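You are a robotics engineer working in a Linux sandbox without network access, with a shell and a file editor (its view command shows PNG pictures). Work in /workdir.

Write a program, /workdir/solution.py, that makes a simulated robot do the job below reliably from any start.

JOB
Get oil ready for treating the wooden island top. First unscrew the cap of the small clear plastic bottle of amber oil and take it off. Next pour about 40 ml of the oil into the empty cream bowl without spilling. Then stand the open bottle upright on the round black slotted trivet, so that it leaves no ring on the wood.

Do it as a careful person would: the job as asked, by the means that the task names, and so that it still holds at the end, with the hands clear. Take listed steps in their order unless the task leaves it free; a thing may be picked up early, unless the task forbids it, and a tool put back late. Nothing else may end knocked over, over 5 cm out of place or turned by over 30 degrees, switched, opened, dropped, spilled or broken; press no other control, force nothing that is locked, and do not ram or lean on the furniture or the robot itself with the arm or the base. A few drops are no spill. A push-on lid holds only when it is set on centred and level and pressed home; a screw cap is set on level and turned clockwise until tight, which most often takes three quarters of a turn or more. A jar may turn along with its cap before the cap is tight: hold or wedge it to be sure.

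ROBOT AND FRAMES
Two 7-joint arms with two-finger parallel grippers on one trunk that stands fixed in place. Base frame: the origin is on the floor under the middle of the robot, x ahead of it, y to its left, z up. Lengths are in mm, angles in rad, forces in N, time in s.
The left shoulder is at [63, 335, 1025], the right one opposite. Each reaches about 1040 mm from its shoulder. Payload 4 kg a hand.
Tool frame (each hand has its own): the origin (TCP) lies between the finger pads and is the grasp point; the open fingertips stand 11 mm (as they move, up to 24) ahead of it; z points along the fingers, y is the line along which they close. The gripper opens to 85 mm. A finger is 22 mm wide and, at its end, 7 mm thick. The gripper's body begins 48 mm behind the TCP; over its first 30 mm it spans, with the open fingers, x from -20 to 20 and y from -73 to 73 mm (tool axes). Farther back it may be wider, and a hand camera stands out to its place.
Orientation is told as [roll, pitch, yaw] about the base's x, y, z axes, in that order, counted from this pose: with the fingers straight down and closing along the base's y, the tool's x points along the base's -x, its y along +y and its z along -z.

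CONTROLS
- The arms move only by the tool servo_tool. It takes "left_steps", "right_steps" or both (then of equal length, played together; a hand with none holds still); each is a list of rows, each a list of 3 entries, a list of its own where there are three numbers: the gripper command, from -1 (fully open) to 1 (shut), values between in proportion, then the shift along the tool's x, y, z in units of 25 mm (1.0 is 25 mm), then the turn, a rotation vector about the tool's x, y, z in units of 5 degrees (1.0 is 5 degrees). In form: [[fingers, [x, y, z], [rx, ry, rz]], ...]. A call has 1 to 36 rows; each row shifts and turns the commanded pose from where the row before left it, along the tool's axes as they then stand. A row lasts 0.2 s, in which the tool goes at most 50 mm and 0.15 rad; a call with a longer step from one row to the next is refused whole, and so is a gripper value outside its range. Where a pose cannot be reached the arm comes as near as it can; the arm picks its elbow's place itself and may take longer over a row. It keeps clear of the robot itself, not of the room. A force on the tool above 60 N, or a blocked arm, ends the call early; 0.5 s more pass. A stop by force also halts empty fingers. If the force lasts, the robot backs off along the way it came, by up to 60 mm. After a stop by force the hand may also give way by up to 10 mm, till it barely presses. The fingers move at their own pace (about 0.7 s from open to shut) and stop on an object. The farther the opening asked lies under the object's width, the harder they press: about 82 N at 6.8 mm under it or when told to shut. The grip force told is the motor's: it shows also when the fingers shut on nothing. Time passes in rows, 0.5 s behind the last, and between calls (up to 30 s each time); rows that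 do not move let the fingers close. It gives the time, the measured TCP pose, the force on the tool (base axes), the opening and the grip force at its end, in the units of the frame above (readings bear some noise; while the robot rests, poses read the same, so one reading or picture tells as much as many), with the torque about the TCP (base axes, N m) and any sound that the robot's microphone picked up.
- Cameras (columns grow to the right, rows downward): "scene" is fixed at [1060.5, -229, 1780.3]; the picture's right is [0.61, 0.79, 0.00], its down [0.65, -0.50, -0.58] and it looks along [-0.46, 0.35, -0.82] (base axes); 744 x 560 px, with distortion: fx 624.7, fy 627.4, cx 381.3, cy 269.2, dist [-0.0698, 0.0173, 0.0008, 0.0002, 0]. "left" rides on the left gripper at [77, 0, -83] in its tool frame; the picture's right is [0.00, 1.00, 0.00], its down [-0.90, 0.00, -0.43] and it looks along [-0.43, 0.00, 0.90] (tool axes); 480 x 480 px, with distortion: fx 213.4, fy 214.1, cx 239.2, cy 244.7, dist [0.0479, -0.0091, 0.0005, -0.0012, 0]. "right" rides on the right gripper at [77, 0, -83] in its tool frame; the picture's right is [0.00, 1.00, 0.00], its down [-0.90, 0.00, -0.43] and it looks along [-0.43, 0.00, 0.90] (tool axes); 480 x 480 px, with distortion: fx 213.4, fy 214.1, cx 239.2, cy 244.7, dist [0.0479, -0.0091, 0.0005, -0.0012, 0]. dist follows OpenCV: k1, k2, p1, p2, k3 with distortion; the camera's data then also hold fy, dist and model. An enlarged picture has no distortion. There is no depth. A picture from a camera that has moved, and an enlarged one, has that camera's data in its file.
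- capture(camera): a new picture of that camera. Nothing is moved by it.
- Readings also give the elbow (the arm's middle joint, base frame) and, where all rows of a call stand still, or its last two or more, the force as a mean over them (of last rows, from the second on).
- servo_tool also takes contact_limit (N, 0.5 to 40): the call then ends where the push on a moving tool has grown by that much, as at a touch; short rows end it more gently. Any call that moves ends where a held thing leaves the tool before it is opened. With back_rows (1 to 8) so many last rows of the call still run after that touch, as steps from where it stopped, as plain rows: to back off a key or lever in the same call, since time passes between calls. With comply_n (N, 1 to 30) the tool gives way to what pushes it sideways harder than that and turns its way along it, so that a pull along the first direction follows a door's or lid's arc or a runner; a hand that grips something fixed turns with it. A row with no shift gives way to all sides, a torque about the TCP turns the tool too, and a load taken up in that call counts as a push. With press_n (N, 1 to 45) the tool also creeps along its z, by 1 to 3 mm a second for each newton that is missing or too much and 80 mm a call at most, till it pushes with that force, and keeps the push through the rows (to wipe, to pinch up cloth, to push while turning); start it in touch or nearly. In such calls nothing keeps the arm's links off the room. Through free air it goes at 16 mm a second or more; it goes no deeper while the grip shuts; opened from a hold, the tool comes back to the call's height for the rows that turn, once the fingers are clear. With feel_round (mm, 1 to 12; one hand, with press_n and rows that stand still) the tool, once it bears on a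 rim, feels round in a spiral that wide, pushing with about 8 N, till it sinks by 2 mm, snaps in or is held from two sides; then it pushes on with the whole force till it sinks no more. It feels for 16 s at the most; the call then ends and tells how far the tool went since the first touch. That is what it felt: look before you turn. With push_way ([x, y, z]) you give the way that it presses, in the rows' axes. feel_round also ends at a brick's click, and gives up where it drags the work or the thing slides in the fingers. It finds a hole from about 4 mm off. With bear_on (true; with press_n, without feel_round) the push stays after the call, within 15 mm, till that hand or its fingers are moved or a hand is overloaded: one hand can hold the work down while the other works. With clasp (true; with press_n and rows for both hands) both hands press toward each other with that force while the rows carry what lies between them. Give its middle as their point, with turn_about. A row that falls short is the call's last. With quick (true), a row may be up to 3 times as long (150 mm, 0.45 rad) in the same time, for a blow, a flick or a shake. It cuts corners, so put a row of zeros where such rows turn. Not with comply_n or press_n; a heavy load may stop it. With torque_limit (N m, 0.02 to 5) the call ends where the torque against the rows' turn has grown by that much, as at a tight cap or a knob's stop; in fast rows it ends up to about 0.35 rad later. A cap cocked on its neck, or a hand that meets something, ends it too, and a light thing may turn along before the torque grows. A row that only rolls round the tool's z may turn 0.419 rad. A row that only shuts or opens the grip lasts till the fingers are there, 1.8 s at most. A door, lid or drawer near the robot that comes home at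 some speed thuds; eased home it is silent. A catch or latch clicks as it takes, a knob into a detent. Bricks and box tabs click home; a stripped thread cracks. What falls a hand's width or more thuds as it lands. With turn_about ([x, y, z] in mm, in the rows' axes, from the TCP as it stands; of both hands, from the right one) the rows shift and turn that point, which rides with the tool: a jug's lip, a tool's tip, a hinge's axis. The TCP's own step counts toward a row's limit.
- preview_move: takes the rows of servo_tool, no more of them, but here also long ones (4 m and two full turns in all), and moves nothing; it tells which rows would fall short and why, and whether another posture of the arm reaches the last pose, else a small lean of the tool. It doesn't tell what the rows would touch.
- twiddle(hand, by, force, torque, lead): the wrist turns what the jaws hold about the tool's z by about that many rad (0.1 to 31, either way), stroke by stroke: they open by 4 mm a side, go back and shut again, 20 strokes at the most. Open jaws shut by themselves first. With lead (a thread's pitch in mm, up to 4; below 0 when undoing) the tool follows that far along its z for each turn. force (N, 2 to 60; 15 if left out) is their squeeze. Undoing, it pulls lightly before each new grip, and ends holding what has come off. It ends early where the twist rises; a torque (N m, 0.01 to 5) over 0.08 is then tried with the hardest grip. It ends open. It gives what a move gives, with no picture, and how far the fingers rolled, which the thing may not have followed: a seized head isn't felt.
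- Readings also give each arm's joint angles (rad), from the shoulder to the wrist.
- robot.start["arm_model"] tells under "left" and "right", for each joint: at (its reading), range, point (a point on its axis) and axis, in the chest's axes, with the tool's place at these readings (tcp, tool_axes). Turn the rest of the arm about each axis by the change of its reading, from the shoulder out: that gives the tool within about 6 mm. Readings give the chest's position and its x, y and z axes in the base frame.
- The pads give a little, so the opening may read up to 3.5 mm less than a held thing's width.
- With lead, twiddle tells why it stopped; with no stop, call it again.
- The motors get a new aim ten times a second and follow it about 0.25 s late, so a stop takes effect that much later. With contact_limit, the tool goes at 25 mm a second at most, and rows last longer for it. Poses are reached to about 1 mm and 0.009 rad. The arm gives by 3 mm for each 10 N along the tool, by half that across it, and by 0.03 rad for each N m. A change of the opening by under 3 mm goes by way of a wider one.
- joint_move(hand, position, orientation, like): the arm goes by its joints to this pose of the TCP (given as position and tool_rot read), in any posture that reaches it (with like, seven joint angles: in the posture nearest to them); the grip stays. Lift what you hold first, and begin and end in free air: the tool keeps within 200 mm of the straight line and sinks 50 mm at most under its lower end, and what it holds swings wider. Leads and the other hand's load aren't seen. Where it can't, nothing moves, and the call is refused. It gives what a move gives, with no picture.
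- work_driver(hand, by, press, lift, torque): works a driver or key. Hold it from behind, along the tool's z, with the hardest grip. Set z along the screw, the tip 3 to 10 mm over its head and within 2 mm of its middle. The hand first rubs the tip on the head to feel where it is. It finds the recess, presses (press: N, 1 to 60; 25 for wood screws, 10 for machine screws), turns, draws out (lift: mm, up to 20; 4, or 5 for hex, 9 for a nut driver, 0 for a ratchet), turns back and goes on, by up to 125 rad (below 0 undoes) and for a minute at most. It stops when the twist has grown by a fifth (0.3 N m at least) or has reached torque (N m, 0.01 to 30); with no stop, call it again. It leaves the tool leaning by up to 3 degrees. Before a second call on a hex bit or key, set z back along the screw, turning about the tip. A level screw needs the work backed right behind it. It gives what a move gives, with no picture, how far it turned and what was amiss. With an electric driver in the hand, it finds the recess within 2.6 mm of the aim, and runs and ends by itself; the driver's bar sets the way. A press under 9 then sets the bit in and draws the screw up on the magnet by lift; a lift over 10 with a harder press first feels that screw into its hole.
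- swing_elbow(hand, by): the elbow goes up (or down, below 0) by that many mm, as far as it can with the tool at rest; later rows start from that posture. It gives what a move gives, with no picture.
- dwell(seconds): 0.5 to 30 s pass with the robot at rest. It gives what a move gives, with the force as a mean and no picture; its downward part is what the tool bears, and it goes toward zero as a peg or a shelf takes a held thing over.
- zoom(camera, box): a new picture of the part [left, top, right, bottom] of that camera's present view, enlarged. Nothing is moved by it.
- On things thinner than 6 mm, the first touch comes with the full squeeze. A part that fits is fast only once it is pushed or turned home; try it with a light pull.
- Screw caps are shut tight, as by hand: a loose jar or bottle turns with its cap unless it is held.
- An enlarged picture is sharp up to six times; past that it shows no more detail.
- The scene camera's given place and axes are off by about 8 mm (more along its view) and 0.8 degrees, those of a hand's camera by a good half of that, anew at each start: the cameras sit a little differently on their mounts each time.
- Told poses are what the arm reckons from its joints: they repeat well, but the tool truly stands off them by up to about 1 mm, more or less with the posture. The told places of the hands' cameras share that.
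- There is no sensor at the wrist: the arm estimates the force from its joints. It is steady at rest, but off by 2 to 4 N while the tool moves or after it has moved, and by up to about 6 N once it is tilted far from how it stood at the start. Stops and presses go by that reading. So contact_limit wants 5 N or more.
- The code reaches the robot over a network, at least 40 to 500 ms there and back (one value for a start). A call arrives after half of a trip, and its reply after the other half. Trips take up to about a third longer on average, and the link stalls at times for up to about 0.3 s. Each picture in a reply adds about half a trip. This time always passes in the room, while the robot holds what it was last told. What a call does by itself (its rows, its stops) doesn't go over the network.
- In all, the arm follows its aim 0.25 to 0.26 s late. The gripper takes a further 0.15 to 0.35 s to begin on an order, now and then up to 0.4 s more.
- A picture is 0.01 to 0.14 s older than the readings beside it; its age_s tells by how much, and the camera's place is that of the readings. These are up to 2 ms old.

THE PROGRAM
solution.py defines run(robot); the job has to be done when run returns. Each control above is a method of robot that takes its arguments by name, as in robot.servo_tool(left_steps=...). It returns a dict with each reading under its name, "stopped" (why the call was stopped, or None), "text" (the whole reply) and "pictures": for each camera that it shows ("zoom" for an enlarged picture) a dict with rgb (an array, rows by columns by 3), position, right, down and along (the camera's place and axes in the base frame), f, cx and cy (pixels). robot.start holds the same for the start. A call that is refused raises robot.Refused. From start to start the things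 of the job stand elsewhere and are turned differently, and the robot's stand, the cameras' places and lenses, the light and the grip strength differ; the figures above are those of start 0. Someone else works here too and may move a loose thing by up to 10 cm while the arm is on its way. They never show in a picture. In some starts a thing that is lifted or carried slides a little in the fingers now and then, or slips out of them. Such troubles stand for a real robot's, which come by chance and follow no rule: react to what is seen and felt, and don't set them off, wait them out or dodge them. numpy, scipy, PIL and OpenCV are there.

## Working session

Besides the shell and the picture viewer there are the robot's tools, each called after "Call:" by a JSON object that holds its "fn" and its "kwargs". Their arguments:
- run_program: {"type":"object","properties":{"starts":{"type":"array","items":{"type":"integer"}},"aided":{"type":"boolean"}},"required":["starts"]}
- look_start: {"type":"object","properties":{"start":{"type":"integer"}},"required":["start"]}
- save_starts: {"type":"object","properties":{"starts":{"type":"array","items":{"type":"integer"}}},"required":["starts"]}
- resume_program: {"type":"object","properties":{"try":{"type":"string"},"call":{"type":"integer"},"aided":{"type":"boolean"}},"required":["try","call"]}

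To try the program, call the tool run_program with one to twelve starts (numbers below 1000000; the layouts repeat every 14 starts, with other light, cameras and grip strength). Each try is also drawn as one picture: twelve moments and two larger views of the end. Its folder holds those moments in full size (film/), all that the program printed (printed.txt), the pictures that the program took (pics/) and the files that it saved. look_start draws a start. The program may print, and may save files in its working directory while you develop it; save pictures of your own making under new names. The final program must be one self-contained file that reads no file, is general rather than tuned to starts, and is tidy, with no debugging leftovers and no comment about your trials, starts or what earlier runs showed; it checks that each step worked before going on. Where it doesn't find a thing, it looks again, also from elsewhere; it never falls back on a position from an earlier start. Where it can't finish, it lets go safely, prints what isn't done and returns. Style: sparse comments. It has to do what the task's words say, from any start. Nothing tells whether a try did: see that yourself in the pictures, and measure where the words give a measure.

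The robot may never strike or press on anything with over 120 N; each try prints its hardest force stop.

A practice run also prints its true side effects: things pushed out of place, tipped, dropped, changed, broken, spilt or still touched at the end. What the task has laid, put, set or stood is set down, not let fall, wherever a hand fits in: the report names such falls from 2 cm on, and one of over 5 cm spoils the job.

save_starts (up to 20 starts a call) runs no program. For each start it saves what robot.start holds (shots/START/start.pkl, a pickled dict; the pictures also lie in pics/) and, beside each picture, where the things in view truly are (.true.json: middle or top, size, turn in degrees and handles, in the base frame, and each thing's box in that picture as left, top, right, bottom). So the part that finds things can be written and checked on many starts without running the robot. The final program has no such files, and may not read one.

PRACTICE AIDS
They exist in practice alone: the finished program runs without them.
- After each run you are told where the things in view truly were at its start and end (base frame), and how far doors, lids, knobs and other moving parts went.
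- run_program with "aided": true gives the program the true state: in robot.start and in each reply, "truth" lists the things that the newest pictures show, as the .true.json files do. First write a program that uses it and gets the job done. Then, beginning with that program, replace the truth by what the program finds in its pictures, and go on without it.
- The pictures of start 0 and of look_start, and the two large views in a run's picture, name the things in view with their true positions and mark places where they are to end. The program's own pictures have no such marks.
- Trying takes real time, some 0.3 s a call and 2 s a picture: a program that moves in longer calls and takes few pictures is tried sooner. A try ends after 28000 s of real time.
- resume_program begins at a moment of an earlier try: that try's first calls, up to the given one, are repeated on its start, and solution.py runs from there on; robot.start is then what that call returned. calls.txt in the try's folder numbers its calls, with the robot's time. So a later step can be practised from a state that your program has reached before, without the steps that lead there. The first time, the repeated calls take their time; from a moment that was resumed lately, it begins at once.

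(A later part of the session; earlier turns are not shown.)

```bash
cd /workdir/dev; for f in x_cap*.py; do echo "## $f"; cat $f | grep -v '^$' | head -32 | cut -c1-170; done | head -150; for d in ../runs/02[4-9]* ../runs/03[01]*; do echo "# $d"; head -c 500 $d/printed.txt; done
```

```text
## x_cap.py
def run(robot):
    job = _resumed(robot, 142)
    arm = job.arms[1]
    arm.opening = OPEN
    def rep(tag):
        r = robot.capture(camera='right')
        for o in (r.get('truth') or []) + robot.capture(camera='scene')['truth']:
            if o['name'] == 'lid':
                print(tag, arm.readings['time'], arm.width, arm.readings['right_grip_force'], (np.array(o['centre']) - arm.tcp) @ arm.axes, o['centre'], o.get('tilt'), ar
                return
    if arm.readings['time'] < 65:
        arm.feel(arm.tcp - 45 * arm.axes[:, 2], limit=12)
        arm.unwind()
        arm.hover(600, 250, 215, 0, 60)
        if ASIDE:
            h = job.arms[0]; h.opening = 47
            h.move(np.array([665., 417., 1082.]), facing(-0.2, 12 * DEG), step=20, turn_step=0.07)
            arm.hover(600, 250, 215, 0, 60)
    rep('hover')
    for goal, dip, step in PATH:
        goal = np.array(goal, float)
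        for p in arm.line(goal, facing(arm.radial(goal), dip * DEG), step=step):
            stopped = arm.call('servo_tool', right_steps=arm.rows([p]))
            rep('go')
            if arm.width < 27:
                for k in range(2):
                    arm.call('dwell', seconds=1); rep('wait')
                return
OPEN, ASIDE = 24, True
PATH = [((650, -171, 1083), 69, 30), ((684, -116, 1050), 75, 7)]
np.set_printoptions(precision=1, suppress=True)
## x_cap2.py
def run(robot):
    job = _resumed(robot, 142)
    holder, arm = job.arms
    holder.opening = 47
    job.bottle, job.bowl, job.trivet = at_height((865, -81), 0), at_height((758, 234), 0), at_height((836, -236), 0)
    job.ring, job.dip = np.array([63., 0, -13]), GRIP_DIP
    job.has_cap = True
    def rep(tag):
        r = robot.capture(camera='right')
        for o in (r.get('truth') or []):
            if o['name'] == 'lid':
                print(tag, arm.readings['time'], arm.width, arm.readings['right_grip_force'], (np.array(o['centre']) - arm.tcp) @ arm.axes, o['centre'], o.get('tilt'), ar
    rep('twiddled')
    arm.opening = OPEN
    arm.feel(arm.tcp - 45 * arm.axes[:, 2], limit=12)
    rep('drawn')
    job.check_hold(cap_outline, ring_outline)
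    arm.unwind()
    rep('unwound')
    arm.hover(600, 250, 215, 0, 60)
    rep('hover')
    job.step_aside()
    try:
        job.put_cap_down()
    except Slipped as s:
        print(s)
    rep('end')
OPEN = 24
np.set_printoptions(precision=1, suppress=True)
## x_cap5.py
def run(robot):
    job = _resumed(robot, 13)
    arm = job.arms[1]
    arm.opening = 29.1 - 3.6
    spot = at_height([640, -48], 0)
    axes, leaning = facing(arm.radial(spot), 90 * DEG), facing(arm.radial(spot), 75 * DEG)
    def lid():
        t = [o for o in robot.capture(camera='right')['truth'] if o['name'] == 'lid']
        return (np.array(t[0]['centre']) - arm.tcp) @ arm.axes if t else None, arm.width, arm.readings['right_grip_force']
    print(lid())
    for k in range(8):
        try:
            arm.move(spot + 45 * UP, axes, step=20)
            print(k, 'down', lid())
            arm.move(spot + 135 * UP, leaning)
            print(k, 'up', lid())
        except Slipped:
            print('slipped', lid()); return
np.set_printoptions(precision=1, suppress=True)
# ../runs/024_start142
start 80.2 27.1 1.6 [-183.1  -23.7  157.1] 162
[ 684.3 -114.9  915. ] [ 684.3 -114.9 1050.2]
stopped in row 1 (right hand): the held thing left the tool; the commanded pose is now the measured one
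None
None
None
None
# ../runs/025_start142
start 78.3 28.8 45.5 [-0.1 -0.2 12.6] 30
None [ 614.1 -228.4 1116.8]
down 79.7 28.8 45.1 [-1.1 -0.2 12.7] 28
None [ 627.9 -205.3 1103.4]
down 80.5 28.8 44.2 [-0.6  0.1 13.4] 25
None [ 642.7 -183.1 1090.1]
down 81.4 28.8 44.8 [-0.5 -0.5 12.9] 23
None [ 655.1 -160.7 1076.8]
down 82.3 28.8 44.7 [-0.6  0.  13.4] 20
None [ 670.2 -138.  1063.3]
down 83.3 22.1 0.7 [-194.4  -15.3   92.7] 150
stopped in row 1 (right hand): the held thing left the tool; the commanded pose is now the measured one [ 676.1 -# ../runs/026_start142
start 80.0 28.1 0.1 [-22.3 -78.6 217.5] [689.0, -172.0, 930.0] 90
None [ 614.2 -228.5 1117.4]
down 80.9 28.1 0.0 [  -0.1 -133.8  209.8] [703.0, -91.0, 930.0] 90
None [ 628.2 -204.8 1102.7]
down 81.8 28.1 0.0 [  18.  -149.1  197.6] [711.0, -47.0, 930.0] 90
None [ 641.6 -182.6 1090.3]
down 82.8 28.1 0.1 [  27.4 -133.5  182.4] [712.0, -37.0, 930.0] 90
None [ 656.3 -161.1 1076.4]
down 83.7 28.3 0.1 [  26.7 -109.4  165.1] [712.0, -37.0, 930.0] 90
None [ 669.4 -137.7 1063.3]
down 84.5 28.3 0.0 [ 25.9 # ../runs/027_start142
start 62.8 29.3 74.8 [-0.9  0.  14.3] [626.0, -52.0, 1158.0] 17
None [ 622.7  -55.2 1167.2]
down 64.4 29.3 32.8 [-0.4  0.  15. ] [627.0, -53.0, 1153.0] 18
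None [ 623.8  -56.1 1164.8]
down 65.3 29.3 32.8 [-0.5  0.  14.6] [628.0, -54.0, 1151.0] 17
None [ 625.   -57.1 1161.6]
down 66.2 29.3 32.6 [-0.2  0.1 14.3] [629.0, -55.0, 1148.0] 17
None [ 628.5  -60.  1158.6]
down 67.0 29.3 33.7 [-0.5  0.1 14.5] [633.0, -58.0, 1145.0] 16
None [ 635.4  -67.7 1154.1]
down 68.0 30.5 36.7 [-0.6  0.1 14. ] [640.0,# ../runs/028_start142
hover 71.6 29.5 31.7 [-0.5  0.6 15.1] [607.0, -251.0, 1116.0] 30 [ 599.9 -250.5 1129.3]
go 72.7 29.5 32.2 [-0.4 -0.3 14.5] [625.0, -256.0, 1100.0] 27 [ 618.7 -256.4 1113.1]
go 73.7 29.5 32.1 [-0.7 -0.1 15.3] [641.0, -262.0, 1085.0] 24 [ 635.4 -262.3 1099.2]
go 74.7 29.5 32.6 [-1.   0.5 15.8] [659.0, -268.0, 1066.0] 21 [ 654.3 -267.7 1081.1]
go 75.8 29.5 32.1 [-1.1  0.4 15.4] [675.0, -275.0, 1050.0] 18 [ 671.3 -274.9 1065. ]
go 76.9 29.5 32.3 [-0.7  0.1 15.1] [694.0, -279.0, 1035.0] 15 [ 690.7 -2# ../runs/029_start142
hover 78.3 28.8 44.9 [-0.1 -0.  12.5] [606.0, -250.0, 1119.0] 30 [ 599.9 -250.  1129.9]
go 79.7 28.8 45.0 [-0.8  0.6 12.6] [623.0, -257.0, 1102.0] 27 [ 618.  -256.5 1113.6]
go 80.7 28.8 45.0 [-0.4  0.1 13.2] [641.0, -262.0, 1086.0] 24 [ 636.  -262.  1098.2]
go 81.7 28.8 44.9 [-1.6  0.6 13.2] [658.0, -268.0, 1069.0] 21 [ 654.8 -267.6 1081.9]
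go 83.4 28.8 45.0 [-0.6 -0.2 12.8] [675.0, -274.0, 1054.0] 19 [ 671.6 -274.4 1066.4]
go 84.6 28.8 44.5 [-0.2 -0.3 13.1] [693.0, -279.0, 1037.0] 15 [ 689.9 -2# ../runs/030_start142
hover 78.3 28.8 44.9 [-0.1 -0.  12.5] [606.0, -250.0, 1119.0] 30 [ 599.9 -250.  1129.9] [0.7, -0.7, 0.3] [ 0.4  0.2  0.3  1.5  0.   0.9 -0.2] []
go 79.7 28.8 45.0 [-0.9 -0.6 13.4] [618.0, -230.0, 1106.0] 28 [ 612.6 -231.  1118.3] [2.8, -1.6, 0.5] [ 0.4  0.3  0.3  1.4 -0.   1.  -0.1] []
go 80.6 28.8 44.4 [-0.3 -0.2 12.6] [630.0, -210.0, 1095.0] 26 [ 624.9 -210.8 1106.5] [2.0, -1.8, 0.5] [ 0.4  0.3  0.3  1.4 -0.1  1.  -0. ] []
go 81.6 28.8 44.9 [-1.  -0.3 13.6] [643.0, -189.0, 1083.0] 23 [ 638.7 -# ../runs/031_start142
twiddled 62.8 29.5 74.8 [ 0.2 -0.6 15.1] [625.0, -52.0, 1157.0] 17 [ 621.   -53.5 1171.5]
drawn 66.4 29.5 46.6 [-0.6 -0.3 15.1] [613.0, -58.0, 1201.0] 17 [ 608.4  -60.  1215.3]
  hold [ 63.5  -0.3 -12.6] 12.4 ['0.32', '0.90'] 52.8
unwound 70.8 29.5 46.0 [-0.9 -0.  15.5] [612.0, -58.0, 1200.0] 17 [ 608.6  -59.7 1215.1]
hover 72.9 28.8 42.8 [-0.7  0.5 12.4] [605.0, -251.0, 1119.0] 30 [ 599.4 -250.5 1130.1]
  hold [ 63.7  -0.5 -12.8] 12.4 ['0.84'] 52.8
  cap spot [ 696. -152.  915.] True [ 695.9 -1
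```

```bash
cd /workdir/dev; cp final_a.py ../solution.py; ls; wc -l p*.py; cat build.sh
```

```text
__pycache__
base.py
brief.sh
build.sh
cam.py
capw.py
data.py
dev_extra.py
dev_resume.py
dev_tail.py
final_a.py
hold_data.py
joints.py
k1.py
kin.py
kin_fall.py
mont.py
p0_head.py
p1_vision.bak_a
p1_vision.py
p2_fit.py
p3_arm.py
p4_job.bak_a
p4_job.py
pick.py
rig.py
show.sh
sol.py
t_cap.py
t_capcal.py
t_fall.py
t_fall2.py
t_fit.py
t_hold.py
t_hold2.py
t_hold3.py
t_mask.py
t_pool.py
t_ringcal.py
t_scene.py
t_spot.py
t_spot2.py
t_start.py
t_tip.py
t_tone.py
t_triv.py
try.sh
x_cap.py
x_cap2.py
x_cap5.py
x_fall.py
   89 p0_head.py
  154 p1_vision.py
  185 p2_fit.py
  152 p3_arm.py
  596 p4_job.py
   15 pick.py
 1191 total
#!/bin/bash
cd /workdir/dev; cat p[0-9]_*.py > sol.py; [ -n "$1" ] && grep -v '# DEV$' sol.py > $1; true
```

```bash
cd /workdir/dev; cat p0_head.py p3_arm.py
```

```text
"""Unscrew the oil bottle, pour about 40 ml into the cream bowl and stand the bottle on the trivet.

One hand holds the bottle from the side. The other unscrews the cap, sets it down and then
watches the pool in the bowl, whose radius tells how much has been poured.
Lengths are in mm and angles in rad, in the base frame; heights count from the worktop.
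"""
import contextlib
import itertools
import math

import cv2
import numpy as np
from scipy.ndimage import gaussian_filter1d
from scipy.spatial.transform import Rotation

DEG = math.pi / 180
UP = np.array([0.0, 0.0, 1.0])
FINGERS_DOWN = np.diag([-1.0, 1.0, -1.0])

WORKTOP = 915.0
BOTTLE_RADIUS, BOTTLE_HEIGHT, LIP_RADIUS = 27.0, 148.0, 11.0
CAP_RADIUS, CAP_TOP, RING_HEIGHT = 14.8, 151.0, 131.3
RIM_RADIUS, RIM_HEIGHT = 75.4, 67.0
TRIVET_RADIUS, TRIVET_HEIGHT = 90.0, 18.0

WANTED_ML, CLOSE_ENOUGH_ML, ML_PER_DEGREE = 40.0, 3.0, 10.0
DRY_TILT, STEEPEST_TILT = 76.0, 100.0  # degrees
GRIP_HEIGHT, GRIP_DIP, GRIP_WIDTH, MOST_SLIDE = 66.0, 12 * DEG, 47.0, 15.0
FALLEN_GRIP, FALLEN_DIP = 28.0, 35 * DEG
CARRY_HEIGHT, CLEAR_TO_THE_RIGHT, MOST_OFF_MIDDLE = 95.0, 380.0, 58.0
WRIST_TO_TCP, WRIST_REACH = 309.5, 720.0
CAMERA_ON_TOOL = np.array([77.0, 0.0, -83.0])
OVERVIEWS = [(520, 335, 300, 10, 35), (560, 220, 340, 25, 40), (640, 330, 340, 40, 35)]  # as in Arm.hover


class Trouble(Exception):
    """A step didn't work."""


class Slipped(Trouble):
    def __init__(self, arm):
        super().__init__(f"the {arm.side} hand lost what it held")
        self.arm = arm


# ---------------------------------------------------------------- geometry

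def unit(v):
    v = np.asarray(v, float)
    return v / np.linalg.norm(v, axis=-1, keepdims=True)


def level(heading):
    return np.array([math.cos(heading), math.sin(heading), 0.0])


def bearing(v):
    return math.atan2(v[1], v[0])


def apart(a, b):
    return math.hypot(a[0] - b[0], a[1] - b[1])


def wrapped(angle):
    return (angle + math.pi) % (2 * math.pi) - math.pi


def at_height(p, height):
    return np.array([p[0], p[1], WORKTOP + height])


def turn(axis, angle):
    return Rotation.from_rotvec(unit(axis) * angle).as_matrix()


def turn_onto(a, b):
    return turn(np.cross(a, b) + 1e-9, math.acos(np.clip(a @ b, -1, 1)))


def turn_between(r1, r2):
    return Rotation.from_matrix(r1.T @ r2).as_rotvec()


def facing(heading, dip):
    """Tool axes that point toward the heading, dipped below level, with the camera on top."""
    z = level(heading) * math.cos(dip) - UP * math.sin(dip)
    y = level(heading - math.pi / 2)
    return np.column_stack([np.cross(y, z), y, z])


# ---------------------------------------------------------------- arms

class Arm:
    def __init__(self, robot, readings, side):
        self.robot, self.readings, self.side = robot, readings, side
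        self.sign = 1 if side == "left" else -1
        model = robot.start["arm_model"][side]
        self.shoulder = np.array(robot.start["chest position"]) + model["point"][1]
        self.roll_sense = np.sign(np.dot(model["axis"][6], model["tool_axes"][2]))
        self.opening = 85.0
        self.camera_error = np.zeros(3)
        self.calibrated = self.calibrate(robot.start["pictures"][side])

    @property
    def tcp(self):
        return np.array(self.readings[self.side + "_position"], float)

    @property
    def axes(self):
        return Rotation.from_euler("xyz", self.readings[self.side + "_tool_rot"]).as_matrix() @ FINGERS_DOWN

    @property
    def width(self):
        return self.readings[self.side + "_width"]

    def radial(self, point):
        return bearing(point - self.shoulder)

    def stretch(self, point, axes):
        return np.linalg.norm(point - WRIST_TO_TCP * axes[:, 2] - self.shoulder)

    def call(self, control, **arguments):
        reply = getattr(self.robot, control)(**arguments)
        self.readings.update(reply)
        return reply["stopped"]

    def rows(self, poses):
        point, axes, rows = self.tcp, self.axes, []
        for next_point, next_axes in poses:
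            rows.append([1 - self.opening / 42.5, (axes.T @ (next_point - point) / 25).tolist(),
                         (turn_between(axes, next_axes) / (5 * DEG)).tolist()])
            point, axes = next_point, next_axes
        return rows

    def play(self, poses, **options):
        """Run through the poses; returns why the arm stopped early, if it did."""
        rows = self.rows(poses)
        for first in range(0, len(rows), 36):
            stopped = self.call("servo_tool", **{self.side + "_steps": rows[first:first + 36]}, **options)
            if stopped and "left the tool" in stopped:
                raise Slipped(self)
            if stopped:
                return stopped
        return None

    def line(self, point, axes=None, step=30.0, turn_step=0.11):
        start, first = self.tcp, self.axes
        swing = np.zeros(3) if axes is None else turn_between(first, axes)
        count = math.ceil(max(np.linalg.norm(point - start) / step, np.linalg.norm(swing) / turn_step, 1))
        return [(start + (point - start) * part, first @ Rotation.from_rotvec(swing * part).as_matrix())
                for part in np.arange(1, count + 1) / count]

    def follow(self, poses):
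        stopped = self.play(poses)
        point, axes = poses[-1]
        if stopped:
            raise Trouble(f"the {self.side} arm was stopped: {stopped}")
        if np.linalg.norm(point - self.tcp) > 12 or np.linalg.norm(turn_between(self.axes, axes)) > 0.08:
            raise Trouble(f"the {self.side} arm fell short of {point.round()}")

    def move(self, point, axes=None, **pace):
        self.follow(self.line(point, axes, **pace))

    def feel(self, point, axes=None, limit=6):
        """Move slowly toward the point; True if something was met on the way."""
        return self.play(self.line(point, axes, step=3.5), contact_limit=limit) is not None

    def fingers(self, opening):
        self.opening = opening
        self.play([(self.tcp, self.axes)])

    def let_go(self, back=90):
        self.fingers(85)
        self.move(self.tcp - back * self.axes[:, 2], step=15)

    def unwind(self):
        """Roll the last joint to the middle of its range."""
        angle = -self.roll_sense * self.readings[self.side + "_joint angles"][6]
        count = math.ceil(abs(angle) / 0.25) + 1
        self.follow([(self.tcp, self.axes @ turn(UP, angle * k / count)) for k in range(1, count + 1)])

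    def hover(self, x, outward, height, inward_degrees, dip_degrees):
        """Go to a pose on the arm's own side."""
        self.move(np.array([x, self.sign * outward, WORKTOP + height]),
                  facing(-self.sign * inward_degrees * DEG, dip_degrees * DEG))

    def park(self):
        self.hover(430, 335, 280, 0, 60)

    def line_up(self, thing):
        """Point at the thing in line with the arm; passing there keeps wrist and shoulder from flipping over."""
        radial, distance = self.radial(thing), max(apart(thing, self.shoulder) - 130, 580)
        self.move(at_height(self.shoulder + distance * level(radial), 215), facing(radial, GRIP_DIP))

    def retire(self):
        self.line_up(self.shoulder + [580, 0, 0])
        self.park()

    def calibrate(self, picture):
        error = camera_error(View(picture), self.tcp, self.axes)
        if error is not None:
            self.camera_error = error
        self.whole_view, self.whole_view_pose = self.view_of(picture), (self.tcp, self.axes)
        return error is not None

    def view_of(self, picture):
        return View(picture, self.axes @ self.camera_error)

    def picture(self):
        return self.robot.capture(camera=self.side)["pictures"][self.side]

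    def look(self):
        return self.view_of(self.picture())

    def look_closely(self, point, radius):
        """An enlarged picture of a ball of that radius round the point."""
        view, (tcp, axes) = self.whole_view, self.whole_view_pose
        point = tcp + axes @ self.axes.T @ (point - self.tcp)
        middle = np.clip(view.project(point), 40, 440)
        half = np.clip(abs(view.project(point + radius * view.axes[:2]) - middle).max(), 40, 240)
        corner = np.clip(middle - half, 0, 480 - 2 * half)
        box = [int(v) for v in (*corner, *(corner + 2 * half))]
        return self.view_of(self.robot.zoom(camera=self.side, box=box)["pictures"]["zoom"])

    def watch(self, thing, other, elsewhere=False):
        """Look steeply down at the thing, aside from the other arm's way to it."""
        options = []
        for steep, distance, aside in itertools.product((58, 53, 48, 43), (400, 450, 520, 600), range(30, 91, 10)):
            away = level(other.radial(thing) + math.pi - self.sign * aside * DEG)
            eye = thing + distance * (away * math.cos(steep * DEG) + UP * math.sin(steep * DEG))
            heading = bearing(-away) + np.clip(wrapped(self.radial(eye) - bearing(-away)), -0.4, 0.4)
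            axes = facing(heading, (steep - 22) * DEG)
            point = eye - axes @ CAMERA_ON_TOOL
            stretch, gap = self.stretch(point, axes), abs(np.cross(point - thing, level(other.radial(thing)))[2])
            excesses = [stretch - WRIST_REACH + 20, 340 - stretch, 200 - gap, -point[1] - CLEAR_TO_THE_RIGHT,
                        90 - np.linalg.norm(point - self.tcp) if elsewhere else 0]
            cost = (np.maximum(excesses, 0).sum() + 0.03 * distance - 0.8 * steep
                    + 10 * abs(wrapped(heading - self.radial(point))))
            options.append((cost, point, axes))
        self.move(*min(options, key=lambda option: option[0])[1:])
```

```bash
cd /workdir/dev; sed -n 1,420p p4_job.py
```

```text
# ---------------------------------------------------------------- the job

class Job:
    def __init__(self, robot):
        self.robot = robot
        readings = dict(robot.start)
        self.arms = [Arm(robot, readings, side) for side in ("left", "right")]
        self.holder, self.helper = self.arms
        self.bottle = self.bowl = self.trivet = None
        self.other_bowls = []
        self.neck = cap_outline
        self.ring, self.dip = None, GRIP_DIP  # how the bottle sits in the holder's fingers
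        self.has_cap = False
        self.poured = 0.0

    # ---- finding things

    def scene(self):
        return View(self.robot.capture(camera="scene")["pictures"]["scene"])

    def views(self, arms):
        """Pictures of the worktop from the scene camera and from ever new places of the free hands."""
        for pose in OVERVIEWS:
            yield self.scene()
            for arm in arms:
                arm.hover(*pose)
                yield arm.look()

    def search(self, finder, name, first_view, arms):
        for view in itertools.chain([first_view], self.views(arms)):
            found = finder(view)
            if found is not None:
                return found
        raise Trouble(f"the {name} was not found")

    def note_bowl(self, view):
        bowl = find_bowl(view)
        if bowl is not None and apart(bowl, self.bowl) < 150:
            self.bowl = bowl

    def survey(self):
        for arm in self.arms:
            arm.unwind()
            if not arm.calibrated:
                arm.park()
                arm.calibrate(arm.picture())
        scene = View(self.robot.start["pictures"]["scene"])
        self.bottle = self.search(find_bottle, "bottle", scene, self.arms)
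        self.bowl = self.search(find_bowl, "cream bowl", scene, self.arms)
        self.trivet = self.search(find_trivet, "trivet", scene, self.arms)

        def spare_reach(arm):
            return min(965 - apart(self.bowl, arm.shoulder), 1045 - apart(self.trivet, arm.shoulder),
                       1010 - apart(self.bottle, arm.shoulder))

        self.helper, self.holder = sorted(self.arms, key=spare_reach)
        print('holder', self.holder.side, self.bottle, self.bowl, self.trivet, [a.camera_error for a in self.arms])  # DEV
        self.other_bowls = [bowl for bowl in find_any_bowls(scene) if apart(bowl, self.bowl) > 100]
        self.note_bowl(self.holder.whole_view)
        self.helper.park()

    # ---- the bottle in the hand

    def on_bottle(self, height):
        """The point of the held bottle's axis at that height, in the tool's frame."""
        return self.ring + (height - RING_HEIGHT) * facing(0, self.dip)[2]

    def bottle_point(self, height):
        return self.holder.tcp + self.holder.axes @ self.on_bottle(height)

    def upright(self, foot, heading):
        axes = facing(heading, self.dip)
        return foot - axes @ self.on_bottle(0), axes

    def slide(self):
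        return -self.on_bottle(GRIP_HEIGHT) @ facing(0, self.dip)[2]

    def check_hold(self, *outlines):
        """Measure how the bottle sits in the fingers now, and which of the outlines its neck has."""
        arm = self.holder
        if arm.width < GRIP_WIDTH + 1:
            raise Slipped(arm)
        for radius in (45, 60):
            view = arm.look_closely(self.bottle_point(RING_HEIGHT - 5), radius)
            fits = [(*fit_held_neck(view, outline, arm.tcp, arm.axes, self.ring, self.dip), outline)
                    for outline in outlines or [self.neck]]
            ring, dip, share, outline = max(fits, key=lambda fit: fit[2])
            print('  hold', ring, '%.1f' % (dip / DEG), ['%.2f' % f[2] for f in fits], arm.width)  # DEV
            if share > 0.5:
                self.ring, self.dip, self.neck = ring, dip, outline
                return True
        return False

    def carry(self, point, axes=None):
        self.holder.move(point, axes, step=20, turn_step=0.07)
        return self.check_hold()

    def lower_onto(self, spot, heading):
        """Lower the bottle till it stands on the spot; False if nothing bears it there."""
        arm = self.holder
        if self.bottle_point(0)[2] > spot[2] + 15:
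            arm.move(*self.upright(spot + 15 * UP, heading), step=15)
        for _ in range(3):
            touched = arm.feel(*self.upright(spot - 13 * UP, heading))
            gap = self.bottle_point(0)[2] - spot[2]
            print('  down', touched, self.bottle_point(0) - spot)  # DEV
            if gap < 6:
                return touched or gap > -9
            self.check_hold()
        return False

    def release(self):
        self.ring = None
        self.holder.let_go()

    # ---- taking the bottle

    def approach_heading(self, so_far=None):
        """The heading from which the open hand reaches the bottle with most room."""
        arm, grip = self.holder, at_height(self.bottle, GRIP_HEIGHT)

        def cost(heading):
            axes, way = facing(heading, GRIP_DIP), level(heading)
            toward_chest = arm.sign * (heading - arm.radial(grip))
            total = max(75 * toward_chest, -25 * toward_chest) - 20 * (heading == so_far)
            total += 2 * max(arm.stretch(grip, axes) - WRIST_REACH + 10, 0)
            total += max(290 - arm.stretch(grip - 115 * axes[:, 2], axes), 0)
            for bowl in (self.bowl, *self.other_bowls):
                for back, room in ((0, 140), (60, 165), (120, 165), (200, 165), (280, 140)):
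                    total += max(room - apart(bowl, grip - back * way), 0)
            return total

        headings = list(arm.radial(grip) + np.arange(-85, 86, 5) * DEG)
        return min(headings if so_far is None else headings + [so_far], key=cost)

    def face_bottle(self):
        """Hover behind the bottle till it is seen where it was expected; returns the hand's heading."""
        arm, heading = self.holder, self.approach_heading()
        for _ in range(4):
            arm.move(at_height(arm.tcp, max(arm.tcp[2] - WORKTOP, 215)))
            if arm.axes[2, 2] < -0.5 or abs(heading - bearing(arm.axes[:, 2])) > 40 * DEG:
                arm.line_up(self.bottle)
            arm.move(at_height(self.bottle, 215) - 130 * level(heading), facing(heading, 18 * DEG))
            view, expected, faced = arm.look(), self.bottle, heading
            self.note_bowl(view)
            if self.neck is cap_outline:
                self.bottle = self.search(lambda v: find_bottle(v, self.bottle), "bottle", view, [self.helper])
            else:
                self.sight_neck(48)
            print('  lookout', self.bottle, '%.0f %.0f' % (heading / DEG, arm.radial(self.bottle) / DEG), self.bowl)  # DEV
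            if self.helper.tcp[0] > 450:
                self.helper.park()
            heading = self.approach_heading(faced)
            if apart(expected, self.bottle) < 50 and abs(heading - faced) < 12 * DEG:
                break
        return heading

    def sight_neck(self, reach):
        """Update the bottle's place from a close look at its neck; False if it isn't there."""
        view = self.holder.look_closely(at_height(self.bottle, 138), 25 + reach)
        foot, share = fit_neck(view, self.neck, at_height(self.bottle, 0), reach)
        print('  cap', foot, '%.2f' % share)  # DEV
        if share > 0.4 and abs(foot[2] - WORKTOP) < 8:
            self.bottle = foot
            return True
        return False

    def close_in(self, heading):
        """Put the open fingers round the bottle, looking again at each stage."""
        arm, axes = self.holder, facing(heading, GRIP_DIP)
        if not self.sight_neck(18):
            return False
        for back in (120, 48, 0):
            if arm.play(arm.line(at_height(self.bottle, GRIP_HEIGHT) - back * axes[:, 2], axes, step=18)):
                return False
            if not self.sight_neck(12):
                return False
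        if apart(self.bottle, arm.tcp) > 3:
            arm.move(at_height(self.bottle, GRIP_HEIGHT), axes, step=6)
        return True

    def lift(self):
        """Grip the bottle and raise it; False if it didn't come along properly."""
        arm = self.holder
        arm.fingers(GRIP_WIDTH)
        if not GRIP_WIDTH + 2 < arm.width < 2 * BOTTLE_RADIUS + 3 or not self.sight_neck(6):
            return False
        self.ring, self.dip = (self.bottle + RING_HEIGHT * UP - arm.tcp) @ arm.axes, GRIP_DIP
        for rise in (30, CARRY_HEIGHT - 30):
            arm.move(arm.tcp + rise * UP, step=12)
            if not self.check_hold() or self.slide() > MOST_SLIDE:
                self.put_back()
                return False
        return True

    def put_back(self):
        if self.bottle_point(0)[2] > WORKTOP + 4:
            spot, heading = at_height(self.bottle, 0), bearing(self.holder.axes[:, 2])
            if apart(spot, self.bottle_point(0)) > 30:
                heading = self.approach_heading()
                self.carry(*self.upright(spot + CARRY_HEIGHT * UP, heading))
            self.lower_onto(spot, heading)

    def take_bottle(self):
        for _ in range(6):
            if self.close_in(self.face_bottle()) and self.lift():
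                return
            self.back_off()
        raise Trouble("the bottle could not be taken")

    def back_off(self):
        self.ring = None
        self.holder.let_go(max(120 - apart(self.holder.tcp, self.bottle), 1))

    def regrip(self):
        self.put_back()
        self.back_off()
        self.take_bottle()

    def pass_back(self):
        """Stand the bottle on its place and leave it to the other hand."""
        self.put_back()
        self.release()
        self.holder.move(at_height(self.holder.tcp, 230))
        self.holder.retire()
        self.holder, self.helper = self.helper, self.holder

    def holding(self, step):
        """Do a step with the bottle in hand; where it slips out, take it again and start the step anew."""
        for attempt in range(5):
            try:
                if self.ring is None:
                    if attempt and self.neck is cap_outline:
                        self.stand_up_if_fallen()
                    self.take_bottle()
                return step()
            except Slipped as slip:
                print(f"Starting the step anew: {slip}.")
                if slip.arm is self.helper:
                    self.has_cap = False
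                    continue
            self.bottle = at_height(self.holder.tcp, 0)
            self.back_off()
            self.helper.park()
        raise Trouble("the bottle keeps slipping out")

    # ---- a fallen bottle

    def stand_up_if_fallen(self):
        self.holder.move(at_height(self.holder.tcp, 215))
        if self.sight_neck(48):
            return
        ahead = self.bottle + 50 * level(bearing(self.holder.axes[:, 2]))
        self.holder.line_up(self.bottle)
        self.helper.watch(ahead, self.holder)
        fallen = find_fallen_bottle([arm.look_closely(ahead, 220) for arm in self.arms], self.bottle)
        self.helper.park()
        if fallen is not None:
            self.stand_up(*fallen)

    def stand_up(self, foot, heading):
        """Pick the lying bottle up by its foot; the other hand takes it over and stands it where it lay."""
        arm, steep, shallow = self.holder, facing(heading, FALLEN_DIP), facing(heading, GRIP_DIP)
        if abs(wrapped(heading - arm.radial(foot))) > 70 * DEG:
            raise Trouble("the bottle has fallen over and can't be reached from its foot")
        self.bottle = foot + FALLEN_GRIP * level(heading)
        grip = at_height(self.bottle, BOTTLE_RADIUS + 3)
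        arm.move(grip + 130 * UP - 50 * level(heading), shallow)
        arm.move(grip - 70 * steep[:, 2] + 15 * UP, steep, step=20)
        if not arm.feel(grip, limit=10):
            arm.fingers(GRIP_WIDTH)
        if not GRIP_WIDTH + 2 < arm.width < 2 * BOTTLE_RADIUS + 3:
            raise Slipped(arm)
        arm.move(grip + 130 * UP, shallow, step=12)
        if self.hand_over():
            self.carry(*self.upright(at_height(self.bottle, CARRY_HEIGHT), self.approach_heading()))
            self.pass_back()
        else:
            arm.move(grip + 130 * UP, shallow)
            arm.feel(grip, steep)
            self.release()
            raise Trouble("the fallen bottle could not be passed to the other hand")

    def hand_over(self):
        giver, taker, height = self.holder, self.helper, GRIP_HEIGHT + 10
        giver.move(np.array([720.0, 0.0, WORKTOP + 200]), facing(-giver.sign * 40 * DEG, -10 * DEG), step=20)
        axis = giver.axes @ facing(0, FALLEN_DIP)[0]
        axes = turn_onto(UP, axis) @ facing(giver.sign * 50 * DEG, GRIP_DIP)
        grip = giver.tcp + (height - FALLEN_GRIP) * axis
        taker.line_up(grip)
        taker.move(grip - 120 * axes[:, 2], axes)
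        if not taker.play(taker.line(grip, axes, step=12)):
            taker.fingers(GRIP_WIDTH)
        taken = GRIP_WIDTH + 2 < taker.width < 2 * BOTTLE_RADIUS + 6
        if taken:
            self.holder, self.helper = taker, giver
            self.ring, self.dip = (RING_HEIGHT - height) * facing(0, GRIP_DIP)[2], GRIP_DIP
        self.helper.let_go()
        self.helper.retire()
        return taken

    # ---- the cap

    def present_bottle(self):
        """Hold the bottle between the arms, leaning toward the helper."""
        holder, helper = self.holder, self.helper
        place = np.array([650.0, -40.0 * holder.sign, WORKTOP + CARRY_HEIGHT + GRIP_HEIGHT])
        axes = turn(level(helper.radial(place) - math.pi / 2), 18 * DEG) @ facing(holder.radial(place), self.dip)
        self.carry(place - axes @ self.on_bottle(GRIP_HEIGHT), axes)

    def unscrew(self):
        helper = self.helper
        for _ in range(4):
            top = self.bottle_point(CAP_TOP)
            axis = unit(top - self.bottle_point(0))
            axes = turn_onto(UP, axis) @ facing(helper.radial(top), 90 * DEG)
            helper.move(top + 48 * axis, axes)
            helper.opening = 48
            helper.move(top + 9 * axis, axes, step=10)
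            stopped = helper.call("twiddle", hand=helper.side, by=-12, force=40, torque=2.0, lead=-3)
            print('  twiddle', stopped, helper.width, helper.readings['strokes'])  # DEV
            self.has_cap = abs(helper.width - 2 * CAP_RADIUS) < 2.5 and self.draw_cap(axis)
            if not self.has_cap:
                helper.fingers(48)
                helper.move(helper.tcp + 45 * axis, step=10)
            self.check_hold(cap_outline, ring_outline)
            helper.unwind()
            if self.neck is ring_outline:
                helper.hover(600, 250, 215, 0, 60)
                return
            if self.has_cap:
                raise Trouble("the open neck can't be seen")
        raise Trouble("the cap doesn't come off")

    def draw_cap(self, axis):
        self.helper.opening = self.helper.width - 3.6
        try:
            return not self.helper.feel(self.helper.tcp + 45 * axis, limit=12)
        except Slipped:
            return False

    def free_spots(self, view, least):
        """Bare spots of the worktop within the helper's reach, those with most room first."""
        wood, reach = view.wood(), distance_map(self.helper.shoulder)
        bare = np.minimum(seen_mean(view, wood, 0, 0, 48, 1), seen_mean(view, wood, RIM_HEIGHT, 0, 40, 1))
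        allowed = ((reach > 450) & (reach < 660) & (GRID[..., 1] > -CLEAR_TO_THE_RIGHT)
                   & (distance_map(self.bottle) > 70) & (distance_map(self.bowl) > 180))
        for part in (0.5, 0.75, 1.0):
            allowed &= distance_map(self.holder.shoulder + part * (self.holder.tcp - self.holder.shoulder)) > 230
        return peaks(allowed * (bare + 0.1 * seen_mean(view, wood, 0, 50, 110)), least, 80)[:2]

    def cap_spots(self):
        """Spots for the cap, from ever new views and with ever less room round them."""
        for least in (0.93, 0.8):
            for outward in (250, 120, 340):
                self.helper.hover(600, outward, 215, 0, 60)
                yield from self.free_spots(self.helper.look(), least)
            self.helper.park()
            yield from self.free_spots(self.scene(), least)

    def put_cap_down(self):
        arm = self.helper
        for spot in self.cap_spots():
            axes, leaning = facing(arm.radial(spot), 90 * DEG), facing(arm.radial(spot), 75 * DEG)
            arm.move(spot + 135 * UP, leaning)
            arm.move(spot + 45 * UP, axes, step=20)
            touched = arm.feel(spot + 18 * UP, axes)
            if touched and arm.tcp[2] > WORKTOP + 33:
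                touched = arm.feel(spot + 18 * UP, axes)
            print('  cap spot', spot, touched, arm.tcp)  # DEV
            if touched and arm.tcp[2] <= WORKTOP + 33:
                arm.fingers(55)
                self.has_cap = False
            arm.move(spot + 45 * UP, axes)
            arm.move(spot + 135 * UP, leaning)
            if not self.has_cap:
                return
        raise Trouble("there is no free spot for the cap")

    def step_aside(self):
        (x, y, z), axes = self.pouring(0)
        self.carry(np.array([x, self.holder.sign * max(self.holder.sign * y, 280), z]), axes)

    def open_bottle(self):
        if self.neck is cap_outline:
            self.present_bottle()
            if self.slide() > MOST_SLIDE:
                self.regrip()
                self.present_bottle()
            self.unscrew()
        self.step_aside()
        if self.has_cap:
            self.put_cap_down()
        else:
            print("The cap is off, but it fell instead of being set down.")
        self.helper.opening = 85
        self.helper.park()

    # ---- pouring

    def pouring(self, tilt):
        """The holder's pose at that tilt: beside the bowl when upright, the lip over its middle from 50 degrees on."""
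        arm = self.holder
        distance = apart(self.bowl, arm.shoulder)
        near, far = ramp(distance, 680, 500), ramp(distance, 930, 1000)
        way = level(-arm.sign * (60 + 18 * far) * DEG)
        axes = turn(np.cross(UP, way), tilt * DEG) @ facing(0, self.dip)
        spin = turn(UP, arm.radial(self.bowl) + arm.sign * (0.08 - 0.5 * near) - bearing(axes[:, 2]))
        lip_on_tool = self.on_bottle(BOTTLE_HEIGHT) + LIP_RADIUS * facing(0, self.dip).T @ way
        height = max(125, 100 + 148 * math.cos(tilt * DEG) + 16 * math.sin(tilt * DEG) - 0.7 * max(tilt - 55, 0))
        lip = at_height(self.bowl, height + 10 * far) - spin @ way * (15 + 180 * ramp(tilt, 50, 0))
        return lip - spin @ axes @ lip_on_tool, spin @ axes

    def tilt(self):
        return math.acos(np.clip(self.holder.axes[2] @ facing(0, self.dip)[2], -1, 1)) / DEG

    def tilt_to(self, tilt, step):
        tilts = np.linspace(self.tilt(), tilt, math.ceil(abs(tilt - self.tilt()) / step) + 2)[1:]
```

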